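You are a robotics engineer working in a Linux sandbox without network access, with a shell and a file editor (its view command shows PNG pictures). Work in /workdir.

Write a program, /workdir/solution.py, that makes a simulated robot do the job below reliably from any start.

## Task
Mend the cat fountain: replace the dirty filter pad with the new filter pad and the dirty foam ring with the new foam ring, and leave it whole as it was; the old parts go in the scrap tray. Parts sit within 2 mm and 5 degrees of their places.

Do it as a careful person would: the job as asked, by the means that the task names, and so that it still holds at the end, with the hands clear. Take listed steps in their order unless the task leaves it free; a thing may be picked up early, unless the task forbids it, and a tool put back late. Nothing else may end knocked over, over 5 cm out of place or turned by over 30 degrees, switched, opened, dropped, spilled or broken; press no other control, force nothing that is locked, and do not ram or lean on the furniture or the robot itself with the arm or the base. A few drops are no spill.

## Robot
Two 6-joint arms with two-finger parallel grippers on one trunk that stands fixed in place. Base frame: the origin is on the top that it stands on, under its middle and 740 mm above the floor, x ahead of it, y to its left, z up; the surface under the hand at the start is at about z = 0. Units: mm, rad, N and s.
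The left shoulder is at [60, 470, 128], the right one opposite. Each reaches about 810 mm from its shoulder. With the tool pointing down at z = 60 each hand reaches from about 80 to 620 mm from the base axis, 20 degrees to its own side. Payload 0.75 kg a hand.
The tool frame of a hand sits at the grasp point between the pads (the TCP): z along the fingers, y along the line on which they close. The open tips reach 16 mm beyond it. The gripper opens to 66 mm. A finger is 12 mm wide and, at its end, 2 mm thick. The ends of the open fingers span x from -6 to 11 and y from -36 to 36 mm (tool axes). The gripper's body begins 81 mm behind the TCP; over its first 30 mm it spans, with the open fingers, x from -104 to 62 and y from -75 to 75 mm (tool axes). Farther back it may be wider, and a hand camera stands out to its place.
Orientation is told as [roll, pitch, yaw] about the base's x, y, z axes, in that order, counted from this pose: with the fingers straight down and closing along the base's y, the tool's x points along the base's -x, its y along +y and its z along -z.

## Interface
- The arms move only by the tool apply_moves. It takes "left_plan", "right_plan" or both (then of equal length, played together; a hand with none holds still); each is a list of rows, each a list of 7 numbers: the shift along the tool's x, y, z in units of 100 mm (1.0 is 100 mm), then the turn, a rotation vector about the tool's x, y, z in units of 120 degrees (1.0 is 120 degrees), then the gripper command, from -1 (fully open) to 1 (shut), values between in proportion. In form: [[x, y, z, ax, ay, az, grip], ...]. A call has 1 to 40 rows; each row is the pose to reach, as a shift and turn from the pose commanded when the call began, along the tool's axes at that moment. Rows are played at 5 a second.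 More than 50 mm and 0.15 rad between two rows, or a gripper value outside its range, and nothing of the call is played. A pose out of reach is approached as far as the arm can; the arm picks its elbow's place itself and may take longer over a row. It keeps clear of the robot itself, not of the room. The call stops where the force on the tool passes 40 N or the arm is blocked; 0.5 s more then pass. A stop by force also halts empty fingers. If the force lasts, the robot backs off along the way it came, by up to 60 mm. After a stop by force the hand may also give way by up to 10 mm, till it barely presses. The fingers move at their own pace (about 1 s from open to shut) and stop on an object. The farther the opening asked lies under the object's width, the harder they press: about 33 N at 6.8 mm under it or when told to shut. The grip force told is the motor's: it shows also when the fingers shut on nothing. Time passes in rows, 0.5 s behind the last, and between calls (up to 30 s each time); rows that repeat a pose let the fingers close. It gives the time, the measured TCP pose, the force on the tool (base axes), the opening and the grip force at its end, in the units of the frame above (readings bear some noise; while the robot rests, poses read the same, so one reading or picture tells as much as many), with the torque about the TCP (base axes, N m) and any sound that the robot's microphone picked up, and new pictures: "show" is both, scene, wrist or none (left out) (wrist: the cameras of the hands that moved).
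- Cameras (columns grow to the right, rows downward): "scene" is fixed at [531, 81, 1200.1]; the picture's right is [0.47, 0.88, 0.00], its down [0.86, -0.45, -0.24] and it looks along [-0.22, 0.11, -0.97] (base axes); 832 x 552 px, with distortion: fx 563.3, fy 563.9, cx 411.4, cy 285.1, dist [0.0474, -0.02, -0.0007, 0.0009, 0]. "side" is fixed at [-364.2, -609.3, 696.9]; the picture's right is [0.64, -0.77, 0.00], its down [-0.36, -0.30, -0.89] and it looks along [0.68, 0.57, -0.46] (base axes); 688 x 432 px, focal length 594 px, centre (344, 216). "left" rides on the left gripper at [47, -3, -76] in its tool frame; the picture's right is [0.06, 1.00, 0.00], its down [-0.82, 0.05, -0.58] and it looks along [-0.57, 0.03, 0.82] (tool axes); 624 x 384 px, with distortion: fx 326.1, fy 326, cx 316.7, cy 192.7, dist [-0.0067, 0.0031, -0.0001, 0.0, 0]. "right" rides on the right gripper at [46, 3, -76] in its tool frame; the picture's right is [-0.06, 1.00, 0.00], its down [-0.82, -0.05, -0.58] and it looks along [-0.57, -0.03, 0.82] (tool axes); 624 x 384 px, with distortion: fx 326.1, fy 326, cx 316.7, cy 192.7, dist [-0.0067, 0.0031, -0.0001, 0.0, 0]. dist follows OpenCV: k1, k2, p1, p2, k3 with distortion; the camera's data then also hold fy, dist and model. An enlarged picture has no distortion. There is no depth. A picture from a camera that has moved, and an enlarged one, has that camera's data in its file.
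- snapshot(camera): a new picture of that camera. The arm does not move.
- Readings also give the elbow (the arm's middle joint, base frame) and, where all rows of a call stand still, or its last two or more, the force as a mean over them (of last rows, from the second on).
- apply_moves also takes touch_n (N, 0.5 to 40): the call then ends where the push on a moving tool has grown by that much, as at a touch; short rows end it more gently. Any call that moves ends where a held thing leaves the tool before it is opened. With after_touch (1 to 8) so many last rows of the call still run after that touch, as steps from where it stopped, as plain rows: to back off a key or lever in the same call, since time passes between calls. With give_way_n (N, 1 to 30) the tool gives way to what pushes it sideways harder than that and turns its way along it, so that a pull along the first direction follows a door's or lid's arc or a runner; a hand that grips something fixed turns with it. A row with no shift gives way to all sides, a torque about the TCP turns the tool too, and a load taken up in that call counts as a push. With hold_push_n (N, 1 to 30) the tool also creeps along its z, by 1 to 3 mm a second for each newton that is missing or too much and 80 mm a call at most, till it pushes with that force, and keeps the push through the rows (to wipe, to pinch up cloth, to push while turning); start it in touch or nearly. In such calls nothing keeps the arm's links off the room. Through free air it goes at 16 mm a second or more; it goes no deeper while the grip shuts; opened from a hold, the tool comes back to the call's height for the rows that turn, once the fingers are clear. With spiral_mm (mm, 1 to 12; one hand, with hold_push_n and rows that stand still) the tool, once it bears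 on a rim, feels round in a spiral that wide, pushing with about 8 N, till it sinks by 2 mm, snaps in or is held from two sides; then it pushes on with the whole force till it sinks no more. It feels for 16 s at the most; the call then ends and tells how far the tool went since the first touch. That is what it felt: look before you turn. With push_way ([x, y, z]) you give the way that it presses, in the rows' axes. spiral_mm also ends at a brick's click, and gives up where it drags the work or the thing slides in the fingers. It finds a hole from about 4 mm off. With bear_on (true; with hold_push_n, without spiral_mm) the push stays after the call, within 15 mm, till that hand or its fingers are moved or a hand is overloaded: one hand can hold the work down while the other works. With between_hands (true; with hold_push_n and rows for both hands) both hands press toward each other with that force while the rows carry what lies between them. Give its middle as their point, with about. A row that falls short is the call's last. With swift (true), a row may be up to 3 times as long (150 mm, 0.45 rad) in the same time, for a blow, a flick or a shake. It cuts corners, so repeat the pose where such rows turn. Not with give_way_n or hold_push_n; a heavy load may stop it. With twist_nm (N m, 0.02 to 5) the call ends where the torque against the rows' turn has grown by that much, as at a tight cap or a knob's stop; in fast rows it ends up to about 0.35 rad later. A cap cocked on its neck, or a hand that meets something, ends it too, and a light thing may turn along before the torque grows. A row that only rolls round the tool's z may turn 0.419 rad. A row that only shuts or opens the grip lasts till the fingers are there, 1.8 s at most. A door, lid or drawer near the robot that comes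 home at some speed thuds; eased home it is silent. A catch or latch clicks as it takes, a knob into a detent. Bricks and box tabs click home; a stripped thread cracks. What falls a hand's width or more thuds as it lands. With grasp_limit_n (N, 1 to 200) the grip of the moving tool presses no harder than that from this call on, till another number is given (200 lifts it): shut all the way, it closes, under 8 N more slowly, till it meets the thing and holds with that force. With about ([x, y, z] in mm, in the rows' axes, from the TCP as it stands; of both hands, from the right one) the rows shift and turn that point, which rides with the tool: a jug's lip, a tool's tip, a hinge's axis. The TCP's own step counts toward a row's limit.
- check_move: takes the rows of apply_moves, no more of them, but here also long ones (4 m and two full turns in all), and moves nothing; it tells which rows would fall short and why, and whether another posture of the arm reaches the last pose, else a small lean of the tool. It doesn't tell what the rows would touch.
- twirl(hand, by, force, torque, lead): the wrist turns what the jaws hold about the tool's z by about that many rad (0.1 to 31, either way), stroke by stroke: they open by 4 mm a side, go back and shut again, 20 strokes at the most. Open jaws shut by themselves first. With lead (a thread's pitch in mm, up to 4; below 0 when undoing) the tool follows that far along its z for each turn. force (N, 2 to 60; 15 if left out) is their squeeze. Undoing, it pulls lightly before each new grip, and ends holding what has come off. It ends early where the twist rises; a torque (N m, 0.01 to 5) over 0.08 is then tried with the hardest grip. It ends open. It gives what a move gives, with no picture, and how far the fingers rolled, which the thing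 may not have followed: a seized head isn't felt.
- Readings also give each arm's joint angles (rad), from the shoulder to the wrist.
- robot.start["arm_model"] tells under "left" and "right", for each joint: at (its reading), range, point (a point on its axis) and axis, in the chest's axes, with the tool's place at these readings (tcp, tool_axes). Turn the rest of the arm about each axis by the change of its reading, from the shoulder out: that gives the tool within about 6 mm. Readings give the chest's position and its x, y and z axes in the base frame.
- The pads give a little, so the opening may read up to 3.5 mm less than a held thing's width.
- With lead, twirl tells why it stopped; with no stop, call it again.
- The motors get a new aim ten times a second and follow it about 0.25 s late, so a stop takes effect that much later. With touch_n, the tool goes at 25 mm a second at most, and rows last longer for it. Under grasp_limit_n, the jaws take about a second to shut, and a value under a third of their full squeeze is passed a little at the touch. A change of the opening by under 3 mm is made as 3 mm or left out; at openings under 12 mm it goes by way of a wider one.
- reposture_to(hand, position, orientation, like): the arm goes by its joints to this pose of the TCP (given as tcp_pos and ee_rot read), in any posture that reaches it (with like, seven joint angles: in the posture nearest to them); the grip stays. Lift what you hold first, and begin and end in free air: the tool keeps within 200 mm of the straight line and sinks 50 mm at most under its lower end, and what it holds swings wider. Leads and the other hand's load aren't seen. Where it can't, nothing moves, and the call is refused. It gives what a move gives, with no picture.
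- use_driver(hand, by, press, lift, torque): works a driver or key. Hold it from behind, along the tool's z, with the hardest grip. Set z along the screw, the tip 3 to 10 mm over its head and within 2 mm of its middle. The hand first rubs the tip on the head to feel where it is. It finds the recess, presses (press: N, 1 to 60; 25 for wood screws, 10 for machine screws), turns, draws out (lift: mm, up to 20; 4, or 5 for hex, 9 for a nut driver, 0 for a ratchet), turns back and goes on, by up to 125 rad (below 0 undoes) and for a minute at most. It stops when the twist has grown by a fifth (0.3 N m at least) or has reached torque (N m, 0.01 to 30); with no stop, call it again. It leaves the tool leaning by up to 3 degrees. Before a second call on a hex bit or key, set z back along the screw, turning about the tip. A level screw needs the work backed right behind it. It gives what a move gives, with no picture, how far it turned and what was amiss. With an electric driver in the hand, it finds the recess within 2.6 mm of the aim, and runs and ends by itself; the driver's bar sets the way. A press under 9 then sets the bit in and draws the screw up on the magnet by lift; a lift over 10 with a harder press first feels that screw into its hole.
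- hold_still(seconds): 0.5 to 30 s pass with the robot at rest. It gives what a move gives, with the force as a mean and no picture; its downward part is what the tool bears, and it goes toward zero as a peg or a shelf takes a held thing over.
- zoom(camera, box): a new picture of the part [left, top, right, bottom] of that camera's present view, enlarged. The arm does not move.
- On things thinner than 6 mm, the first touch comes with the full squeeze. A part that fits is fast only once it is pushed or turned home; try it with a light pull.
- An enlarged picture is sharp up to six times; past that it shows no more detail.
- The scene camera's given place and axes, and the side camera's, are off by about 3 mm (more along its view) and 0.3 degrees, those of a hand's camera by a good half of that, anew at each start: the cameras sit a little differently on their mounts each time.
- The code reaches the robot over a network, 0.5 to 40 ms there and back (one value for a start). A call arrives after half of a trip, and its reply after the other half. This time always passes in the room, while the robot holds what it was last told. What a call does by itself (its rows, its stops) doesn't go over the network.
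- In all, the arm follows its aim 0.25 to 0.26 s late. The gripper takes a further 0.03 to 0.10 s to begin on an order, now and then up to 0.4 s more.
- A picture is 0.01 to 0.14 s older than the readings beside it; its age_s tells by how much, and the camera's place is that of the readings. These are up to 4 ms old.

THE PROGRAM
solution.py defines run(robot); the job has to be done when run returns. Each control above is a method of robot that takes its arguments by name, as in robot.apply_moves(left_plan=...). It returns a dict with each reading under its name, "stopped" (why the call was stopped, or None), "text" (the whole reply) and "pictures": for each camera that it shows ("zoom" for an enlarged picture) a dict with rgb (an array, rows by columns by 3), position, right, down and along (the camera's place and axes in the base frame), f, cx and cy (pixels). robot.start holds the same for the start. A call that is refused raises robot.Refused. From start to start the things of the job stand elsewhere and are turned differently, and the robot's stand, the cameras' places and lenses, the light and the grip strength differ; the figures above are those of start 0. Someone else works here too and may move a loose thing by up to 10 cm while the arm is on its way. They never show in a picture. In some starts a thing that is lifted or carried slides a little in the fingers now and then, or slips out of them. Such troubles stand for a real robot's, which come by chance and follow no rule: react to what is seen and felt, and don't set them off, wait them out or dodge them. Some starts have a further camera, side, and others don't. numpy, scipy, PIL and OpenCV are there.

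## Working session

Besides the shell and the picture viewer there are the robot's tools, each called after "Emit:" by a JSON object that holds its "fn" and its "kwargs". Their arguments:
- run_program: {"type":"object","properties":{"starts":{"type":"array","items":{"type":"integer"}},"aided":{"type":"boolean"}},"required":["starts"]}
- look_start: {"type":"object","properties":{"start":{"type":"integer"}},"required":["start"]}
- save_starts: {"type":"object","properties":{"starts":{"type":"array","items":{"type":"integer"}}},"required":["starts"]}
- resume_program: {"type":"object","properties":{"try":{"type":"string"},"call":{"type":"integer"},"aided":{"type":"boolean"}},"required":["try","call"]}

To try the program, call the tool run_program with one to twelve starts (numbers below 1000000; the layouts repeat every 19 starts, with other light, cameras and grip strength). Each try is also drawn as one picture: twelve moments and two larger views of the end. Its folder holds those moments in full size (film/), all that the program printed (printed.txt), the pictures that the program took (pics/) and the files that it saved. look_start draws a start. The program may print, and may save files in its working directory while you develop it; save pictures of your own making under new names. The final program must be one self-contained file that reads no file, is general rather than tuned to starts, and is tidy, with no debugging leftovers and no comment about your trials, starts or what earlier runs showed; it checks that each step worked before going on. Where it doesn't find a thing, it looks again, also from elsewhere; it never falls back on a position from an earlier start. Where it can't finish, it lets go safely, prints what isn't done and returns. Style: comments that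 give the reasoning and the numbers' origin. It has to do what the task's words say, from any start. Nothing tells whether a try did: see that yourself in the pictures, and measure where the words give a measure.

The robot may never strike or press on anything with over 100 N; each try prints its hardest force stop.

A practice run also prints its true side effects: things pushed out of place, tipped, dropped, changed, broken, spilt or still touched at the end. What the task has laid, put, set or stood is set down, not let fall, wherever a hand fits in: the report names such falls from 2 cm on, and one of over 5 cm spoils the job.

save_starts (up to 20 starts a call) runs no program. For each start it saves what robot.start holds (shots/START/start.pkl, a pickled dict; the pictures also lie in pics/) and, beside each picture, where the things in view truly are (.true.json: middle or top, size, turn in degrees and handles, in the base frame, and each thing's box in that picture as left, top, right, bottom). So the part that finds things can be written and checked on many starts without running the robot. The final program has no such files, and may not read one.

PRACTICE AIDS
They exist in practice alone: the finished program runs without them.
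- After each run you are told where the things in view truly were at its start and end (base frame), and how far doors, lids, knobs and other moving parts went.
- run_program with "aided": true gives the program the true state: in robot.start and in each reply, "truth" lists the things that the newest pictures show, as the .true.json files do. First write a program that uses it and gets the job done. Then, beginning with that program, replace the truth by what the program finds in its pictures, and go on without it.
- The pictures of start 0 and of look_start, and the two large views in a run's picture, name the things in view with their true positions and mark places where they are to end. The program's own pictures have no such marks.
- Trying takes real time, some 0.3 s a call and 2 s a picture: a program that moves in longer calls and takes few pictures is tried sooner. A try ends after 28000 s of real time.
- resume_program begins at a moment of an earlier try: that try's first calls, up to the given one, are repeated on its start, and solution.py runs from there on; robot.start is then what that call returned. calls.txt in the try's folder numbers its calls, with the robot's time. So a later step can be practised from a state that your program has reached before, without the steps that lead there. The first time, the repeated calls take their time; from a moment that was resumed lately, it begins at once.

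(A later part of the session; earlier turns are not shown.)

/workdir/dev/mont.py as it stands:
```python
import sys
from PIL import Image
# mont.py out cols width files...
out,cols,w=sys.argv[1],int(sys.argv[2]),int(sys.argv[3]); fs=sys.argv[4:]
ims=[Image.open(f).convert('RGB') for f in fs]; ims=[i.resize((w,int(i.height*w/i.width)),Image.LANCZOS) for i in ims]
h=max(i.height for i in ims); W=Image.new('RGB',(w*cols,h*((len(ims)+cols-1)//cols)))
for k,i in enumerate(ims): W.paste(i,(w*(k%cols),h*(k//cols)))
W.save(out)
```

```bash
cd /workdir; python3 dev/mont.py /tmp/m.png 2 700 runs/062*/f0255_right.png runs/062*/f0273_right.png runs/062*/f0255_scene.png runs/062*/f0273_scene.png; ls runs/062*/pics | head -50
```

```text
229_left.json
229_left.png
230_scene.json
230_scene.png
231_left.json
231_left.png
235_scene.json
235_scene.png
240_left.json
240_left.png
245_left.json
245_left.png
249_left.json
249_left.png
258_right.json
258_right.png
263_right.json
263_right.png
267_right.json
267_right.png
271_right.json
271_right.png
276_right.json
276_right.png
278_scene.json
278_scene.png
279_right.json
279_right.png
283_right.json
283_right.png
296_scene.json
296_scene.png
297_right.json
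297_right.png
299_right.json
299_right.png
303_scene.json
303_scene.png
304_right.json
304_right.png
314_scene.json
314_scene.png
315_right.json
315_right.png
317_right.json
317_right.png
321_right.json
321_right.png
325_right.json
325_right.png
```

View /tmp/m.png

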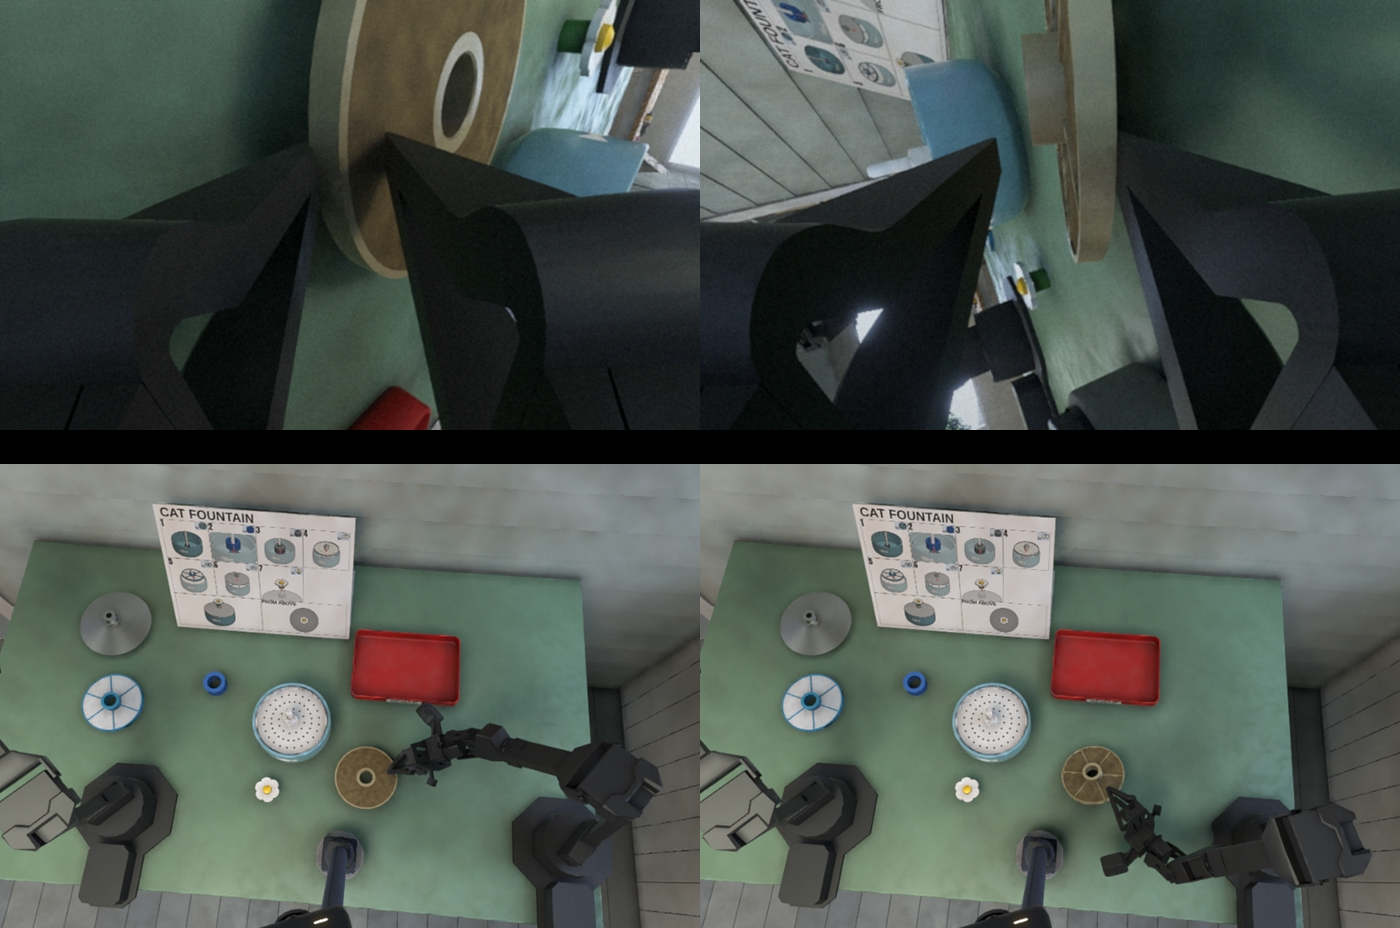

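```bash
cd /workdir; sed -n 262,325p src/60_job.py; cat src/55_world.py
```

```text
            part.pose = part.pose.spun(yaw - part.pose.yaw)         # so that it is squeezed along its y axis
        grip = arm.pose().inverse() * part.pose
        arm.grip = grip.moved([0, -grip.at(part.pinch)[1], 0])      # closing brings it to the middle
        lifted = part.pose.raised(25)
        if part in world.stack:
            lifted = standing(world.bowl.pose.p, TUBE_TOP + 15, part.pose.yaw)
            world.stack.remove(part)
            world.bowl.touched()
        arm.held, part.pose = part, None
        part.touched()
        arm.line(lifted * arm.grip.inverse(), stride=8, trust=0)
        self.check_grip(arm)

    def check_grip(self, arm):
        """Measures how the part lies in the fingers. It may have slid, swung about the line between them, or gone."""
        part, view, tool = arm.held, arm.look(), arm.pose()
        shape, width = part.shape, arm.reading("width")
        if shape is RING:
            shape = Squeezed(RING, min(1, (width + 1.2) / part.width))      # the pads give by 1.2 mm
        model, best = Model([(shape, Pose())]), Sighting(None)
        for swing in np.array([0, 8, -8, 18, -18, 30, -30, 45, -45] if width > part.empty else []) * DEG:
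            guess = tool * Pose(PINCH, turn_y(swing)) * arm.grip.moved(-PINCH)
            seen = search(view, model, guess, spread(2, 2, 2.9, 5), 8, depths=(0, 4), tries=2)
            best = max(best, seen, key=lambda one: one.merit)
            if best.share > 0.75:
                break
        if is_found(best):
            arm.grip = tool.inverse() * best.pose
        elif arm.set_fingers(0, part.force) < part.empty:       # only fingers that shut on nothing open in the air
            arm.set_fingers(part.width + SPARE)
            arm.held = None
            self.world.lose(part, tool * arm.grip)
            raise Setback(f"the {part.name} has slipped out")

    def let_go(self, arm, place, rise):
        part = arm.held
        arm.set_fingers(part.width + SPARE)
        arm.held, part.pose = None, place
        arm.line(arm.pose().raised(rise), stride=10)

    def fetch(self, arm, part, onward=lambda grip: 0):
        """Gets the part into this hand. What lies too far or too awkwardly for it, the other one puts down between
        them."""
        other = self.other(arm)
        if arm.held is part:
            return
        if other.held is not part and part not in self.world.stack:
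            reach = REACH if self.world.stands(part) else 0
            if apart(part.pose.p, arm.shoulder) > max(reach, apart(part.pose.p, other.shoulder)):
                self.take_over(other, part)
                self.pick(other, part)
        if other.held is part:
            self.put_down(other, self.free_points(part, np.maximum(*(self.table.distances(either.shoulder)
                                                                     for either in self.arms))))
        self.take_over(arm, part)
        self.pick(arm, part, onward)

    def take_over(self, arm, part):
        """One arm works at a time. The right one is calibrated when it is first needed, and measures the tray."""
        self.rest(self.other(arm))
        if len(arm.calibration.records) < 4:
            self.calibrate(arm, part if self.world.stands(part) else self.world.bowl, [(0, 0), (-45, 15), (30, 15)])
        if arm is self.right and not arm.has_measured(self.world.tray):
            self.locate(arm, self.world.tray)


# ---------------------------------------------------------------- what is known of the things

SEEN = 0.57     # the least share of its edges that a thing shows when it is there; look-alikes stay under it
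FEW = 40        # fewer edge points than this prove nothing


def is_found(seen):
    return seen.share > SEEN and seen.count > FEW


def triangulated(views, model, pose, doubt, reach=0):
    """The pose on which pictures from different sides agree, if it lies within reach mm of this one."""
    if reach:
        sightings = [search(view, model, pose, 2 * doubt, reach) for view in views]
        pose = fused(filter(is_found, sightings), pose, 2 * doubt)
    return fused(filter(is_found, [fit(view, model, pose, doubt, 2.5) for view in views]), pose, doubt)


def support(views, model, pose):
    """How well all these pictures together bear the pose out. A look-alike fits from one side only."""
    shown = [len(model.visible_edges(view, pose)[0]) for view in views]
    found = [fit(view, model, pose, spread(0.5, 0.5, 0.5, 1), 0.8).count for view in views]
    return Sighting(pose, sum(found) / max(sum(shown), 1), sum(found) if sorted(found)[-2] > FEW / 2 else 0)


def is_solid(view, shape, pose):
    """In a grainy picture, edges turn up anywhere. A real part also hides the table or the tray behind it."""
    colours = view.sample(cv2.blur(view.rgb, (3, 3)), view.project(pose.carry(shape.skin))).astype(float).T
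    return (is_table(*colours) | is_tray(*colours)).mean() < 0.6


def attitudes(tilts, step):
    """Axes that are tilted by these angles, to all sides, about step apart (degrees)."""
    sides = [np.arange(0, 1, 1 / max(1, round(360 * math.sin(tilt * DEG) / step))) for tilt in tilts]
    return [turn(tilt * DEG * heading(2 * math.pi * side)) for tilt, ring in zip(tilts, sides) for side in ring]


def likeliest(view, model, poses, tile, keep):
    """Slides the model's image over a tile round each of these poses, and gives the best few that differ."""
    found = []
    for pose in poses:
        middle = pose.at(model.middle)
        if view.shows(view.project(middle), -0.5 * tile * view.scale(middle)):
            for spin in np.arange(3 if model.period else 1) / 3 * model.period:
                spun = pose.spun(spin)
                for score, ray in slid(view, model, spun, 0.75 * tile, 1):
                    there = view.camera.p + ray * (middle[2] - view.camera.p[2]) / min(ray[2], -0.05)
                    found.append((score, spun.moved(there - middle)))
    best = []
    for _, pose in sorted(found, key=lambda item: -item[0]):
        if len(best) < keep and all(norm(pose.at(50) - other.at(50)) > 15 for other in best):
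            best.append(pose)
    return best


class World:
    def __init__(self, link, shoulders):
        self.link, self.table = link, Table(shoulders)
        self.bowl, self.tray = Thing("fountain", BOWL), Tray()
        self.old_ring, self.new_ring = ring_part("dirty foam ring", True), ring_part("new foam ring", False)
        self.old_pad, self.new_pad = pad_part("dirty filter pad", True), pad_part("new filter pad", False)
        self.cage = Part("pump cage", CAGE, 11.7, (47, 24), (TUBE_TOP - 35, 43), foot_hold=(6, 60))
        self.holder = Part("filter holder", holder_shape(), 64, (24, 27), (TUBE_TOP, 80))
        self.dome = Part("steel dome", DOME, 74, (41, 28), (TUBE_TOP - 28, 80))
        self.flower = Part("flower spout", flower_shape(), 122, (23, 52), (TUBE_TOP,), foot_hold=(6, 23),
                           notches=60 * DEG)
        self.stack = [self.old_ring, self.cage, self.holder, self.old_pad, self.dome, self.flower]  # bottom first
        self.mended = [self.new_ring, self.cage, self.holder, self.new_pad, self.dome, self.flower]
        self.parts = self.stack + [self.new_ring, self.new_pad]

    # ------------------------------------------------------------ where things are

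    def things(self, but=None):
        """All that has a known place; a part that is held or lost has none."""
        return [thing for thing in [self.bowl, self.tray] + self.parts if thing.pose and thing is not but]

    def heights(self, margin, but=None):
        return self.table.heights(self.things(but), margin)

    def in_tray(self, point, margin=0):
        return bool(self.tray.pose) and all(np.abs(self.tray.pose.inverse().carry(point)[:2]) < TRAY_HALF - margin)

    def level(self, thing, point):
        """The height of the thing's foot when it stands properly at this point."""
        if thing in self.stack:
            return thing.seat
        return TRAY_FLOOR if thing in self.parts and self.in_tray(point) else 0.0

    def stands(self, part):
        """It stands on the table itself."""
        return bool(part.pose) and part not in self.stack and part.pose.tilt < 3 * DEG and abs(part.pose.p[2]) < 3

    def sits(self, part, pose=None):
        """It is within the 2 mm that are asked for; tube and seat then hold it upright within 4 degrees. The pad alone
        has more play than that, so 0.4 mm are kept for the error of measuring it. Under the dome, the tube's own place
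        is known only to 1 mm."""
        pose = pose or part.pose
        limit = 3 if self.dome in self.stack else 1.6 if part is self.new_pad else 2
        return (part in self.stack and abs(pose.p[2] - part.seat) < 1.6 and pose.tilt < 8 * DEG
                and apart(pose.at(part.pinch), self.bowl.pose.p) < limit)

    def is_home(self, part):
        """It sits, and its marks are turned as at the start: within 5 degrees, less 1 for the error of measuring."""
        if not (part.pose and self.sits(part)):
            return False
        period = part.shape.period
        return not period or part.home_yaw is None or abs(wrap(part.pose.yaw - part.home_yaw, period)) < 4 * DEG

    def is_scrapped(self, part):
        """All of it is inside the tray's rim."""
        return bool(part.pose) and all(self.in_tray(point) for point in part.pose.carry(part.shape.skin[::7]))

    def showing(self):
        """The fountain's parts from the top down, as far as any shows: the dome and the holder cover the rest."""
        parts = []
        for part in self.stack[::-1]:
            parts.append(part)
            if part in (self.dome, self.holder):
                break
        return parts

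    def top(self):
        return self.stack[-1] if self.stack else self.bowl

    def fountain(self):
        """The bowl and the parts that show in it, as one body."""
        return [(BOWL, Pose())] + [(part.shape, Pose().raised(part.seat)) for part in self.showing()]

    def around(self, point, but=(), arm=None):
        """The (shape, pose) of all that may hide a thing at this point."""
        covered = [part for part in self.stack if part not in self.showing()]
        others = [(thing.shape, thing.pose) for thing in self.things()
                  if thing not in (self.tray, *covered, *but) and apart(thing.pose.p, point) < 200]
        return others + ([(arm.held.shape, arm.pose() * arm.grip)] if arm and arm.held else [])

    def model(self, thing, arm=None):
        return Model([(thing.shape, Pose())], self.around(thing.pose.p, [thing], arm))

    def stand(self, thing, xy, yaw):
        """Enters the thing as upright at xy. The fountain takes its parts along."""
        pose = standing(xy, self.level(thing, np.r_[xy[:2], 0]), yaw)
        if thing.pose:
            pose = thing.turned_like(pose, thing.pose)
        for part in self.stack if thing is self.bowl else ():
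            part.pose = part.pose.moved(pose.p - thing.pose.p) if part.pose else pose.raised(part.seat)
        thing.pose = pose

    def lose(self, part, last_pose):
        if part in self.stack:
            self.stack.remove(part)
        part.pose, part.lost_at = None, last_pose
        part.touched()

    # ------------------------------------------------------------ measuring from a hand

    def enter(self, arm, view, thing, seen, height):
        """Hands a sighting to the arm's calibration. If it does not fit, the thing has been moved; if it does not
        fit as a moved thing either, it does not stand upright at that height."""
        for _ in range(2):
            if arm.calibration.add(view.joints, seen, thing, height):
                for known in self.things():
                    if arm.has_measured(known):
                        self.stand(known, arm.calibration.places[known.label], known.pose.yaw)
                arm.placed(view)
                return True
            thing.touched()
        return False

    def sight(self, arm, thing, reach=12, view=None):
        """Looks from the hand for the thing, within reach mm of its known place. Tells whether it is there."""
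        view = view or arm.look()
        doubt, depths = spread(4, 2, 1.2), (0,)
        if len(arm.calibration.records) == 0:       # the hand may be 25 mm and 6 degrees from where it is read
            doubt, depths, reach = spread(15, 10, 6), (-15, 0, 15), 45
        elif len(arm.calibration.records) < 3 or thing.pose.tilt > DEG:
            doubt, depths, reach = spread(6, 5, 3), (-6, 0, 6), max(reach, 20)
        if thing is self.bowl or thing in self.stack:
            model = Model(self.fountain(), self.around(self.bowl.pose.p, [self.bowl] + self.stack, arm))
            seen = search(view, model, self.bowl.pose, doubt, reach, depths, spins=3)
            measured = is_found(seen) and self.sight_bowl(arm, view, model, seen.pose)
            if thing is self.bowl or len(self.model(thing, arm).visible_edges(view, thing.pose)[0]) < 2 * FEW:
                return measured             # from some places the hand sees the bowl, but not down into it
            return self.sight_inside(arm, view, thing)
        guess = self.table.tray_in(view) if thing is self.tray else thing.pose
        seen = search(thing.shown(view), self.model(thing, arm), guess, doubt, reach, depths, spins=3)
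        if not is_found(seen) or not thing.looks_right(view, seen.pose):
            return False
        if seen.pose.tilt < 15 * DEG and self.enter(arm, view, thing, seen, self.level(thing, seen.pose.p)):
            self.stand(thing, thing.pose.p, seen.pose.yaw)
        else:       # one picture tells the distance badly, but a fallen part that nearly touches the table lies on it
            gap, ray = seen.pose.carry(thing.shape.skin)[:, 2].min(), seen.pose.p - view.camera.p
            thing.pose = seen.pose.moved(-ray * gap / ray[2]) if gap < 5 else seen.pose
            thing.touched()
        return True

    def sight_bowl(self, arm, view, fountain, foot):
        """The parts may each sit 1 mm off the tube's axis, so the largest body that shows is fitted by itself."""
        body, height = (DOME, self.dome.seat) if self.dome in self.stack else (BOWL, 0)
        covers = [(shape, foot * place) for shape, place in fountain.bodies if shape is not body]
        seen = fit(view, Model([(body, Pose())], covers + fountain.others), foot * Pose().raised(height),
                   spread(2, 2, 1.5), blur=2.5)
        return is_found(seen) and self.enter(arm, view, self.bowl, seen, height)

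    def sight_inside(self, arm, view, part):
        """Measures the fountain's topmost part by itself."""
        scope = (spread(1.5, 0.3, 0.3), 4) if self.sits(part) else (spread(4, 4, 3), 14, (0, -6, 6))
        seen = search(view, self.model(part, arm), part.pose, *scope, spins=3)
        if is_found(seen):
            self.place_inside(part, seen.pose)
        return is_found(seen)

    def place_inside(self, part, pose):
        if self.sits(part, pose):
            self.stand(part, pose.at(part.pinch), pose.yaw)
        else:
            part.pose = pose

    def gauge(self, arm, part, views):
        """How high does the part really sit? One picture tells that only to 3 mm, several from different sides to
        under 1."""
        views, reach = [arm.placed(view) for view in views], 0 if self.sits(part) else 14
        self.place_inside(part, triangulated(views, self.model(part), part.pose, spread(3, 4, 4), reach))

    # ------------------------------------------------------------ finding things

    def scene(self):
        view = self.link.picture("scene")
        self.table.take_in(view)
        return view

    def close_up(self, view, point, radius):
        """The scene enlarged round this point: three halves as wide as high, and sharp up to six times."""
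        if view.joints is not None:
            return view
        half = max((radius + 25) * view.scale(point), view.height / 10) * np.array([1.5, 1.0])
        middle = np.clip(view.project(point), half, [view.width, view.height] - half)
        return self.link.enlarged("scene", np.r_[middle - half, middle + half].tolist())

    def missing(self, scene):
        """The things in whose place the table shows, farther in than the camera's error of 11 mm explains."""
        bare = is_table(*np.moveaxis(cv2.blur(scene.rgb, (3, 3)).astype(float), -1, 0))
        depth = cv2.distanceTransform(bare.astype(np.uint8), cv2.DIST_L2, 5)
        for thing in self.things():
            pixels = scene.project(thing.pose.carry(thing.shape.skin))
            pixels = pixels[scene.shows(pixels)]
            if thing not in self.stack and not thing.blends_in and len(pixels) > 20:
                if (scene.sample(depth, pixels) > 11 * scene.scale(thing.pose.p)).mean() > 0.04:
                    yield thing

    def is_taken(self, point, thing):
        """Another thing is known to be there, and the picture shows that one."""
        return any(apart(other.pose.p, point) < other.shape.radius for other in self.things(but=thing)
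                   if other is not self.tray and other not in self.stack)

    def discover(self, view, thing):
        """Searches the picture for the thing, standing upright, and enters its place. Tells whether it is there."""
        model = Model(self.fountain() if thing is self.bowl else [(thing.shape, Pose())])
        if thing is self.tray:
            guesses = [self.table.tray_in(view)]
        else:
            tile, points = self.table.tiles(view)
            poses = [Pose(point) for point in points if not thing.pose or apart(point, thing.pose.p) < 250]
            guesses = [guess for guess in likeliest(view, model, poses, tile, 8) if not self.is_taken(guess.p, thing)]
        for guess in guesses[:4]:
            close = self.close_up(view, guess.at(model.middle), thing.shape.radius)
            seen = search(thing.shown(close), model, guess, spread(8, 3, 0.5), 20, spins=4, tries=5)
            if is_found(seen) and thing.looks_right(close, seen.pose):
                thing.touched()
                self.stand(thing, seen.pose.p, seen.pose.yaw)
                self.table.lies_under(thing)
                return True
        return False

    def resting_poses(self, part, points, tilts):
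        """The part at these tilts over these points: on the table, on what stands there, and on the tube."""
        heights, middle = self.heights(0), part.shape.height / 2 * UP
        for axes in attitudes(tilts, 12 if part.shape.radius > 50 else 20):
            skin = (part.shape.skin[::5] - middle) @ axes.T
            for point in points:
                table, top = -skin[:, 2].min(), -self.table.clearance(skin + point, heights)
                for z in (table, top) if top > table + 10 else (table,):
                    yield Pose(point + z * UP - axes @ middle, axes)
            if axes[2, 2] > math.cos(25 * DEG):
                for z in np.arange(part.seat, TUBE_TOP, 10):
                    yield Pose(self.bowl.pose.at(z) + middle - axes @ middle, axes)

    def suspects(self, view, part, tilts, site, radius):
        """Poses within radius of the site at which the picture may show the fallen part, the best first."""
        tile, points = self.table.tiles(view)
        poses = self.resting_poses(part, [point for point in points if apart(point, site) < radius], tilts)
        bodies = [(part.shape, Pose())]
        sightings = [search(view, Model(bodies, self.around(guess.p)), guess, spread(8, 8, 8, 20), 15, (-8, 0, 8), 2)
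                     for guess in likeliest(view, Model(bodies), poses, tile, 8)]
        return [seen.pose for seen in sorted(sightings, key=lambda seen: -seen.merit)
                if is_found(seen) and part.looks_right(view, seen.pose) and is_solid(view, part.shape, seen.pose)]

    def trace(self, views, part, site, radius):
        """Searches pictures of one site for a fallen part, and enters its pose. Tells whether it is there."""
        best = Sighting(None)
        for tilts, view in itertools.product(part.falls(), views):
            for suspect in self.suspects(view, part, tilts, site, radius)[:3]:
                model = Model([(part.shape, Pose())], self.around(suspect.p))
                seen = support(views, model, triangulated(views, model, suspect, spread(4, 4, 4), 12))
                if is_found(seen) and seen.merit > best.merit and seen.pose.carry(part.shape.skin)[:, 2].min() > -6:
                    best = seen
            if best.share > 0.82:
                break
        if best.pose:
            part.pose = part.turned_like(best.pose, part.lost_at)
            if apart(part.pose.at(part.pinch), self.bowl.pose.p) < 12 and part.pose.p[2] < TUBE_TOP:
                self.stack.append(part)
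        return bool(best.pose)
```

```bash
cd /workdir; cat src/40_arm.py | sed -n 95,362p
```

```text
        attempts = [(self.records, self.places, self.cost)]
        if 0 < len(self.records) < 3:           # so few may be the ones at fault: then start afresh
            attempts.append(([], {}, 0.0))
        for records, places, cost in attempts:
            solved = self.solve(records + [record], {thing.label: seen.pose.p[:2], **places})
            if solved[2] < cost + self.MISFIT:
                self.records = records + [record]
                self.errors, self.places, self.cost = solved
                return True
        return False

    def solve(self, records, places):
        q, poses, whitening, labels, heights = zip(*records)
        q, whitening = np.array(q), np.array(whitening)
        names = list(places)
        which = np.array([names.index(label) for label in labels])
        anchors = np.array([self.anchors[name] for name in names])
        feet, axes = np.array([pose.p for pose in poses]), np.array([pose.R[:, 2] for pose in poses])
        count = len(self.DOUBT)

        def misfits(unknowns):
            errors, spots = unknowns[:count] * self.DOUBT, unknowns[count:].reshape(-1, 2)
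            base, seat = self.frames(errors)
            p, R = chain(q + errors[:6])
            foot = base.carry(p + np.einsum("nij,nj->ni", R, seat.carry(feet)))
            axis = np.einsum("nij,nj->ni", R, axes @ seat.R.T) @ base.R.T
            off = np.column_stack([foot[:, :2] - spots[which], foot[:, 2] - heights, -axis[:, 1], axis[:, 0]])
            # The scene camera is good to 4 mm. Its pull levels off, as the thing may have been moved since.
            pull = (spots - anchors) / 4
            pull /= np.sqrt(1 + (pull ** 2).sum(1, keepdims=True) / 12)
            return np.concatenate([np.einsum("nij,nj->ni", whitening, off).ravel(), unknowns[:count], pull.ravel()])

        unknowns = np.r_[self.errors / self.DOUBT, np.ravel(list(places.values()))]
        for _ in range(6):
            now = misfits(unknowns)
            slopes = np.column_stack([(misfits(unknowns + 1e-4 * unit) - now) / 1e-4
                                      for unit in np.eye(len(unknowns))])
            step = np.linalg.solve(slopes.T @ slopes + 1e-4 * np.eye(len(unknowns)), -slopes.T @ now)
            unknowns += step
            if np.abs(step).max() < 0.02:
                break
        spots = unknowns[count:].reshape(-1, 2)
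        return unknowns[:count] * self.DOUBT, dict(zip(names, spots)), float((misfits(unknowns) ** 2).sum())


class Link:
    """The robot, with its latest readings."""

    def __init__(self, robot):
        self.robot, self.readings = robot, robot.start
        self.gains = {camera: white_balance(picture) for camera, picture in robot.start["pictures"].items()}

    def call(self, control, **arguments):
        try:
            reply = getattr(self.robot, control)(**arguments)
        except self.robot.Refused as refusal:
            raise Setback(f"{control} was refused: {refusal}") from refusal
        if "left_tcp_pos" in reply:
            self.readings = reply
        return reply

    def first_picture(self, camera):
        return View(self.robot.start["pictures"][camera], self.gains[camera])

    def picture(self, camera):
        return View(self.call("snapshot", camera=camera)["pictures"][camera], self.gains[camera])

    def enlarged(self, camera, box):
        return View(self.call("zoom", camera=camera, box=box)["pictures"]["zoom"], self.gains[camera])


def eased(length, stride):
    """Fractions of a way, one for each row: a brisk start and a slow arrival, since a joint that comes in fast
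    overshoots into its friction band."""
    marks, left = [], length
    while left > 0.3:
        left -= min(stride, 4 + 1.5 * (length - left), 0.7 + 0.4 * left)
        marks.append(1 - max(left, 0) / length)
    return marks[:-1] + [1.0]


class Arm:
    """Moves the true hand. Friction leaves each joint short of its command by an angle that depends on the way it
    turns, so each command leads by that angle, which is learnt from the moves through free air."""

    BAND = np.array([0.15, 0.9, 0.3, 0.1, 0.2, 0.12]) * DEG     # typical half widths of the friction bands
    SAG = np.array([0.0, -0.5, -0.3, 0.0, 0.0, 0.0]) * DEG      # and their typical middles
    STILL = np.array([0.02, 0.08, 0.04, 0.04, 0.04, 0.1]) * DEG     # not worth moving for: 0.5 mm at the most

    def __init__(self, link, side):
        self.link, self.side = link, side
        start = link.robot.start
        self.shoulder = np.round(np.add(start["chest position"], start["arm_model"][side]["point"][1]))
        self.calibration = Calibration(self.shoulder)
        self.lead = {1: self.SAG + self.BAND, -1: self.SAG - self.BAND}
        self.aim = self.joints()            # the posture that is commanded
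        self.opening = FULL_OPENING
        self.held, self.grip = None, None   # the part in the fingers and its pose in the tool's frame
        self.mount = self.read_pose().inverse() * link.first_picture(side).camera      # in the tool's frame

    def reading(self, name):
        return np.array(self.link.readings[f"{self.side}_{name}"], float)

    def read_pose(self):
        return Pose(self.reading("tcp_pos"), Rotation.from_euler("xyz", self.reading("ee_rot")).as_matrix() @ TOOL_DOWN)

    def joints(self):
        return unchain(self.read_pose().moved(-self.shoulder))

    def pose(self):
        return self.calibration.tool(self.joints())

    def has_measured(self, thing):
        return thing.label in self.calibration.places

    def bearing(self, point):
        return math.atan2(point[1] - self.shoulder[1], point[0] - self.shoulder[0])

    def reaches(self, pose):
        q = self.calibration.joints(pose)
        # With the wrist nearer than 110 mm to the base's axis, the hand comes too close to its own arm.
        return bool(np.all((q > LOWEST) & (q < HIGHEST))) and apart(pose.at(-WRIST), self.shoulder) > 110

    def take_command(self, aim):
        """Rows count from the commanded pose, which is not reported and creeps away from their sum. This call names
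        it outright."""
        pose = Pose(*chain(aim)).moved(self.shoulder)
        self.link.call("reposture_to", hand=self.side, position=pose.p.tolist(),
                       orientation=Rotation.from_matrix(pose.R @ TOOL_DOWN).as_euler("xyz").tolist(),
                       like=self.reading("joint angles").tolist())
        self.aim = aim

    def plan(self, commands):
        """These postures as rows, in the form of a call's arguments."""
        origin, rows, last = Pose(*chain(self.aim)).inverse(), [], np.zeros(3)
        for q in commands:
            step = origin * Pose(*chain(q))
            vector = turn_vector(step.R)
            if norm(vector - last) > math.pi:       # past half a turn: go on the same way round
                vector -= 2 * math.pi * vector / norm(vector)
            rows.append(np.r_[step.p / 100, vector / (120 * DEG), 1 - 2 * self.opening / FULL_OPENING].tolist())
            last = vector
        return {f"{self.side}_plan": rows}

    def can_follow(self, poses):
        """Only the robot knows how near it lets an arm come to its body."""
        reply = self.link.call("check_move", **self.plan([self.calibration.joints(pose) for pose in poses]))
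        return "fall short" not in reply["text"]

    def play(self, commands, **options):
        """Sends postures in calls of 40 rows, none longer than the robot allows. Gives the reason if it stopped."""
        rows = []
        for last, q in zip([self.aim] + commands, commands):
            count = int(way_length(Pose(*chain(last)), Pose(*chain(q))) / 35) + 1
            rows.extend(np.linspace(last, q, count + 1)[1:])
        for first in range(0, len(rows), 40):
            batch = rows[first:first + 40]
            stopped = self.link.call("apply_moves", **self.plan(batch), **options)["stopped"]
            self.aim = self.joints() if stopped else batch[-1]
            if stopped:
                return stopped
        return None

    def follow(self, poses, trust):
        """Leads the hand through these poses, one a row. trust: the part of a miss that is laid to friction."""
        farthest = self.joints()
        lead = np.clip(self.aim - farthest, self.lead[-1], self.lead[1])
        way, commands = np.zeros(6), []
        for pose in poses:
            q = self.calibration.joints(pose)
            gone = q - farthest
            moving = (np.abs(gone) > self.STILL) | (gone * way > 0)
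            way[moving], farthest[moving] = np.sign(gone[moving]), q[moving]
            lead = np.select([way > 0, way < 0], [self.lead[1], self.lead[-1]], lead)
            commands.append(q + lead)
        stopped = self.play(commands + commands[-1:])
        if stopped:
            raise Setback(f"the {self.side} arm was stopped: {stopped}")
        self.learn(way, trust * np.clip(q - self.joints(), -self.BAND - 0.2 * DEG, self.BAND + 0.2 * DEG))

    def learn(self, way, short):
        """Part of a miss is laid to the band's width and part to its middle, which the other way shares."""
        for sign in (1, -1):
            self.lead[sign] = self.lead[sign] + np.select([way == sign, way == -sign], [1, 0.4]) * short
        middle = (self.lead[1] + self.lead[-1]) / 2
        half = np.clip((self.lead[1] - self.lead[-1]) / 2, 0.2 * self.BAND, 2.5 * self.BAND)
        self.lead = {1: middle + half, -1: middle - half}

    def along(self, corners, stride=20.0, trust=0.6):
        """From where the hand is by way of these poses, at up to stride mm a row."""
        corners = [self.pose()] + corners
        marks = np.cumsum([0] + [way_length(a, b) + 1e-6 for a, b in zip(corners, corners[1:])])
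        poses = []
        for part in np.interp(np.array(eased(marks[-1], stride)) * marks[-1], marks, range(len(corners))):
            leg = min(int(part), len(corners) - 2)
            poses.append(between(corners[leg], corners[leg + 1], part - leg))
        self.follow(poses, trust)

    def line(self, goal, stride=20.0, trust=0.6):
        self.along([goal], stride, trust)

    def settle(self, goal, point=PINCH, across=0.6, height=1.5):
        """Corrects until this point of the tool's frame is that near to where the goal has it."""
        for _ in range(6):
            off = self.pose().carry(point) - goal.carry(point)
            if norm(off[:2]) < across and abs(off[2]) < height:
                return
            self.line(goal)

    def set_fingers(self, opening, force=FIRM):
        """Gives the opening that the fingers come to."""
        self.opening = float(np.clip(opening, 0, FULL_OPENING))
        self.play([self.aim] * 2, grasp_limit_n=force)
        return float(self.reading("width"))

    def look(self):
        """A picture from the hand, with the camera where it truly is and the fingers masked out."""
        view = self.link.picture(self.side)
        view.joints = self.joints()
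        for hull in FINGER_HULLS:
            for corners in on_both_fingers(hull, self.reading("width")):
                local = self.mount.inverse().carry(corners)
                pixels = view.centre + view.focal * local[:, :2] / local[:, 2:]
                cv2.fillConvexPoly(view.hidden, cv2.convexHull(np.round(pixels).astype(np.int32)), 1)
        view.hidden = cv2.dilate(view.hidden, np.ones((7, 7), np.uint8))
        return self.placed(view)

    def placed(self, view):
        view.camera = self.calibration.tool(view.joints) * self.mount
        return view

    def find_fingers(self):
        """The camera sits up to 4 mm off on its mount. The open fingers in its picture tell how."""
        view = self.link.picture(self.side)
        view.camera = self.mount
        edges = [segment(a, b, count) for *ends, count in FINGER_EDGES for a, b in on_both_fingers(ends, FULL_OPENING)]
        seen = search(view, Model([(Shape(marks=joined(edges)), Pose())]), Pose(), spread(3, 3, 0.2, 0.2), 5,
                      depths=(-4, -2, 0, 2, 4))
        if seen.share > 0.7:
            self.mount = seen.pose.inverse() * self.mount

    def skin(self, opening):
        """Points all over the hand and what it holds, in the tool's frame, for keeping clear of things. The fingers
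        follow FINGER_HULLS; the body and the camera are as the gripper's data give them."""
        blade = [(x, y, 16 - back) for back in np.linspace(0, 74, 9)
                 for x in (-2.5 - 0.34 * back, 2.75, 8 + 0.22 * back) for y in (0, 4.5 + 0.4 * back)]
        carriage = list(itertools.product((-27, 0, 27), (13, 28, 42), (-50,)))
        body = itertools.product(np.linspace(-104, 62, 12), np.linspace(-75, 75, 11), (-81, -111))
        camera = itertools.product((47, 58, 70), (-15, 0, 15), (-74, -98))
        wrist = itertools.product((-40, 0, 40), (-40, 0, 40), (-140, -170, -WRIST))
        points = [*on_both_fingers(blade + carriage, opening), list(body), list(camera), list(wrist)]
        if self.held:
            points.append(self.grip.carry(self.held.shape.skin[::5]))
        return np.concatenate(points)

    def arc(self, start, goal, pull):
        """A way round the shoulder, drawn in by pull mm at its middle, as a function of 0 to 1."""
        ends = []
        for pose in (start, goal):
            bearing, yaw = self.bearing(pose.p), Pose(R=pose.R @ TOOL_DOWN).yaw
            slant = turn_vector(turn_z(-yaw) @ pose.R @ TOOL_DOWN)
            ends.append(np.r_[bearing, apart(pose.p, self.shoulder), pose.p[2], bearing + wrap(yaw - bearing), slant])

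        def pose_at(t):
            bearing, radius, z, yaw, *slant = ends[0] + t * (ends[1] - ends[0])
            place = self.shoulder + (radius - pull * math.sin(math.pi * t)) * heading(bearing)
            return Pose([place[0], place[1], z], turn_z(yaw) @ turn(slant) @ TOOL_DOWN)
        return pose_at
```

```bash
cd /workdir; ls -d runs/060*; for r in runs/060*; do echo $r; grep -E ' insist ' $r/log.txt | head -20 | awk '{printf "%s:%s ", $1, $4 $5 $6}'; echo; ls $r/ck | sort -n | tr '\n' ' '; echo; done 2>&1 | cut -c1-420; cat dev/hooks.py | head -80
```

```text
runs/060_start620001
runs/060_start620002
runs/060_start620003
runs/060_start620004
runs/060_start620005
runs/060_start620006
runs/060_start620001
0:insist. 61:insist.flower 97:insist.steel 145:insist.dirty 250:insist.filter 301:insist.pump 372:insist.dirty 421:insist.new 488:insist.pump 553:insist.filter 682:insist.new 808:insist.steel 861:insist.flower 957:insist.dirty 963:insist.dirty 966:insist.left 966:insist.right 
0.pkl 61.pkl 80.pkl 97.pkl 128.pkl 145.pkl 177.pkl 234.pkl 250.pkl 284.pkl 301.pkl 346.pkl 355.pkl 372.pkl 405.pkl 421.pkl 450.pkl 488.pkl 510.pkl 553.pkl 573.pkl 649.pkl 682.pkl 701.pkl 772.pkl 808.pkl 828.pkl 861.pkl 882.pkl 934.pkl 957.pkl 963.pkl 966.pkl 
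runs/060_start620002
0:insist. 61:insist.flower 101:insist.steel 150:insist.dirty 303:insist.filter 351:insist.pump 417:insist.dirty 466:insist.new 535:insist.pump 600:insist.filter 721:insist.new 848:insist.steel 917:insist.flower 1014:insist.dirty 1020:insist.dirty 1023:insist.left 1023:insist.right 
0.pkl 61.pkl 84.pkl 101.pkl 133.pkl 150.pkl 187.pkl 232.pkl 287.pkl 303.pkl 334.pkl 351.pkl 400.pkl 417.pkl 450.pkl 466.pkl 489.pkl 535.pkl 554.pkl 600.pkl 619.pkl 689.pkl 721.pkl 742.pkl 816.pkl 848.pkl 884.pkl 917.pkl 939.pkl 991.pkl 1014.pkl 1020.pkl 1023.pkl 
runs/060_start620003
0:insist. 61:insist.flower 101:insist.steel 149:insist.dirty 252:insist.filter 302:insist.pump 363:insist.dirty 412:insist.new 476:insist.pump 545:insist.filter 670:insist.new 800:insist.steel 853:insist.flower 954:insist.dirty 960:insist.dirty 963:insist.left 963:insist.right 
0.pkl 61.pkl 84.pkl 101.pkl 132.pkl 149.pkl 179.pkl 235.pkl 252.pkl 284.pkl 302.pkl 346.pkl 363.pkl 396.pkl 412.pkl 436.pkl 476.pkl 497.pkl 545.pkl 564.pkl 639.pkl 670.pkl 690.pkl 766.pkl 800.pkl 820.pkl 853.pkl 876.pkl 930.pkl 954.pkl 960.pkl 963.pkl 
runs/060_start620004
0:insist. 61:insist.flower 103:insist.steel 155:insist.dirty 257:insist.filter 306:insist.pump 364:insist.dirty 413:insist.new 477:insist.pump 542:insist.filter 675:insist.new 809:insist.steel 872:insist.flower 976:insist.dirty 982:insist.dirty 985:insist.left 985:insist.right 
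0.pkl 61.pkl 86.pkl 103.pkl 138.pkl 155.pkl 183.pkl 241.pkl 257.pkl 289.pkl 306.pkl 347.pkl 364.pkl 397.pkl 413.pkl 440.pkl 477.pkl 496.pkl 542.pkl 561.pkl 640.pkl 675.pkl 695.pkl 777.pkl 809.pkl 834.pkl 872.pkl 897.pkl 952.pkl 976.pkl 982.pkl 985.pkl 
runs/060_start620005
0:insist. 61:insist.flower 100:insist.steel 148:insist.dirty 258:insist.filter 311:insist.pump 372:insist.dirty 419:insist.new 491:insist.pump 553:insist.filter 680:insist.new 808:insist.steel 869:insist.flower 966:insist.dirty 972:insist.dirty 975:insist.left 975:insist.right 
0.pkl 61.pkl 83.pkl 100.pkl 132.pkl 148.pkl 184.pkl 242.pkl 258.pkl 294.pkl 311.pkl 355.pkl 372.pkl 403.pkl 419.pkl 448.pkl 491.pkl 511.pkl 553.pkl 574.pkl 648.pkl 680.pkl 700.pkl 776.pkl 808.pkl 828.pkl 869.pkl 889.pkl 943.pkl 966.pkl 972.pkl 975.pkl 
runs/060_start620006
0:insist. 61:insist.flower 103:insist.steel 150:insist.dirty 399:!!insistDeadEnd 399:insist.left 399:insist.right 
0.pkl 61.pkl 86.pkl 103.pkl 133.pkl 150.pkl 184.pkl 194.pkl 399.pkl 


# ======== development hooks (not part of the final program)
import pickle as _pk, time as _tm, functools as _ft, traceback as _tb, os as _os
np.set_printoptions(precision=2, suppress=True, linewidth=200)
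class _D:
    f = None; depth = 0; calls = 0; truth = {}; job = None; pic = 0; t0 = _tm.process_time(); time = 0; last_pic = ''
def _log(*a):
    if _D.f is None: _D.f = open('log.txt', 'w')
    print(f"{_D.calls:4d} {_D.time:6.1f} {_tm.process_time()-_D.t0:5.0f}s " + '  ' * _D.depth + ' '.join(str(x) for x in a), file=_D.f, flush=True)
def _fmt(x):
    if isinstance(x, Pose): return f"<{x.p} tilt{x.tilt/DEG:.1f} yaw{x.yaw/DEG:.1f}>" if x.R[2,2] > 0 else f"<H{x.p} lean{180-x.tilt/DEG:.1f} yaw{Pose(R=x.R@TOOL_DOWN).yaw/DEG:.0f}>"
    if isinstance(x, Thing): return x.name
    if isinstance(x, Arm): return x.side
    if isinstance(x, Sighting): return f"[{_fmt(x.pose)} share{x.share:.2f} n{x.count}]"
    if isinstance(x, (float, np.floating)): return f"{x:.2f}"
    if isinstance(x, (tuple, list)) and len(x) < 5: return '(' + ','.join(_fmt(y) for y in x) + ')'
    if isinstance(x, View): return getattr(x, 'tag', 'view')
    if callable(x) or isinstance(x, (Model, list)) or (isinstance(x, np.ndarray) and x.size > 6): return '.'
    return str(x)
def _trace(cls, name, after=None, quiet=False):
    f = getattr(cls, name, None)
    if f is None: return
    @_ft.wraps(f)
    def g(self, *a, **k):
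        if not quiet: _log(name, *[_fmt(x) for x in a])
        _D.depth += 1
        try: r = f(self, *a, **k)
        except Exception as e:
            _D.depth -= 1; _log('!!', name, type(e).__name__, e); raise
        _D.depth -= 1
        if after:
            t = after(self, r, *a, **k)
            if t: _log(name if quiet else '=', t)
        return r
    setattr(cls, name, g)
_TN = {'fountain': 'cat fountain bowl', 'new foam ring': 'foam ring', 'new filter pad': 'filter pad'}
def _true(thing):
    t = _D.truth.get(_TN.get(thing.name, thing.name))
    if not t: return ''
    c = np.array(t.get('centre', t.get('top')))
    return f"true{c} foot{t.get('foot_top_z',[0])[0]} tilt{t.get('tilt')} yaw{t['yaw']}"
_call = Link.call
def _link_call(self, control, **k):
    r = _call(self, control, **k); _D.calls += 1; _D.time = r.get('time', _D.time); _D.text = r.get('text', '')
    for t in r.get('truth') or []:
        if 'top' in t: t = {**t, 'name': t['name'] + ' top'}
        o = _D.truth.get(t['name']); _D.truth[t['name']] = t
        held = [_TN.get(a.held.name, a.held.name) for a in (_D.job.left, _D.job.right) if a.held] if _D.job else []
        c = lambda t: np.array(t.get('centre', t.get('top')))
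        if o and t['name'] not in held and (norm(c(o) - c(t)) > 1.5 or abs(wrap(o['yaw'] - t['yaw'], 360)) > 2):
            _log('TRUTH', t['name'], c(o), o['yaw'], '->', c(t), t['yaw'], 'tilt', t.get('tilt'))
    if r.get('stopped'): _log('STOPPED', r['stopped'])
    if r.get('sound'): _log('SOUND', r['sound'])
    return r
Link.call = _link_call
_vinit = View.__init__
def _view_init(self, *a):
    _vinit(self, *a); _D.pic += 1; self.tag = f"v{_D.pic:03d}"; _D.last_pic = self.tag
View.__init__ = _view_init
_search = search
def search(view, model, guess, doubt, *a, **k):
    r = _search(view, model, guess, doubt, *a, **k)
    _log('search', view.tag, _fmt(r), 'd', r.pose.p - guess.p)
    _D.n = getattr(_D, 'n', 0) + 1
    _os.makedirs('v', exist_ok=True)
    if not getattr(view, 'saved', False):
        view.saved = True; cv2.imwrite(f'v/{view.tag}.png', view.rgb[..., ::-1])
    slim = lambda s: dict(outline=s.outline, circles=s.circles, walls=s.walls, marks=s.marks, period=s.period, thickness=s.thickness)
    pp = lambda p: (p.p, p.R)
    _D.recs = getattr(_D, 'recs', [])
    with open('searches.pkl', 'ab') as f:
        _pk.dump(dict(tag=view.tag, cam=pp(view.camera), focal=view.focal, centre=view.centre, dist=view.dist, hidden=cv2.imencode('.png', view.hidden)[1], joints=view.joints,
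                      bodies=[(slim(s), pp(p)) for s, p in model.bodies], others=[(slim(s), pp(p)) for s, p in model.others], guess=pp(guess), doubt=doubt, a=a, k=k, pose=pp(r.pose), share=r.share, count=r.count), f)
    return r
_support = support
def support(*a):
    r = _support(*a); _log('SUPPORT', _fmt(r)); return r
def _off(arm, goal): return f"off{arm.pose().p-goal.p} {turn_vector(arm.pose().R@goal.R.T)/DEG} F{arm.reading('force')} w{arm.reading('width')}"
_trace(Arm, 'along', lambda s, r, c, *a, **k: f"{_fmt(c[-1])} {_off(s, c[-1])}", quiet=True)
```

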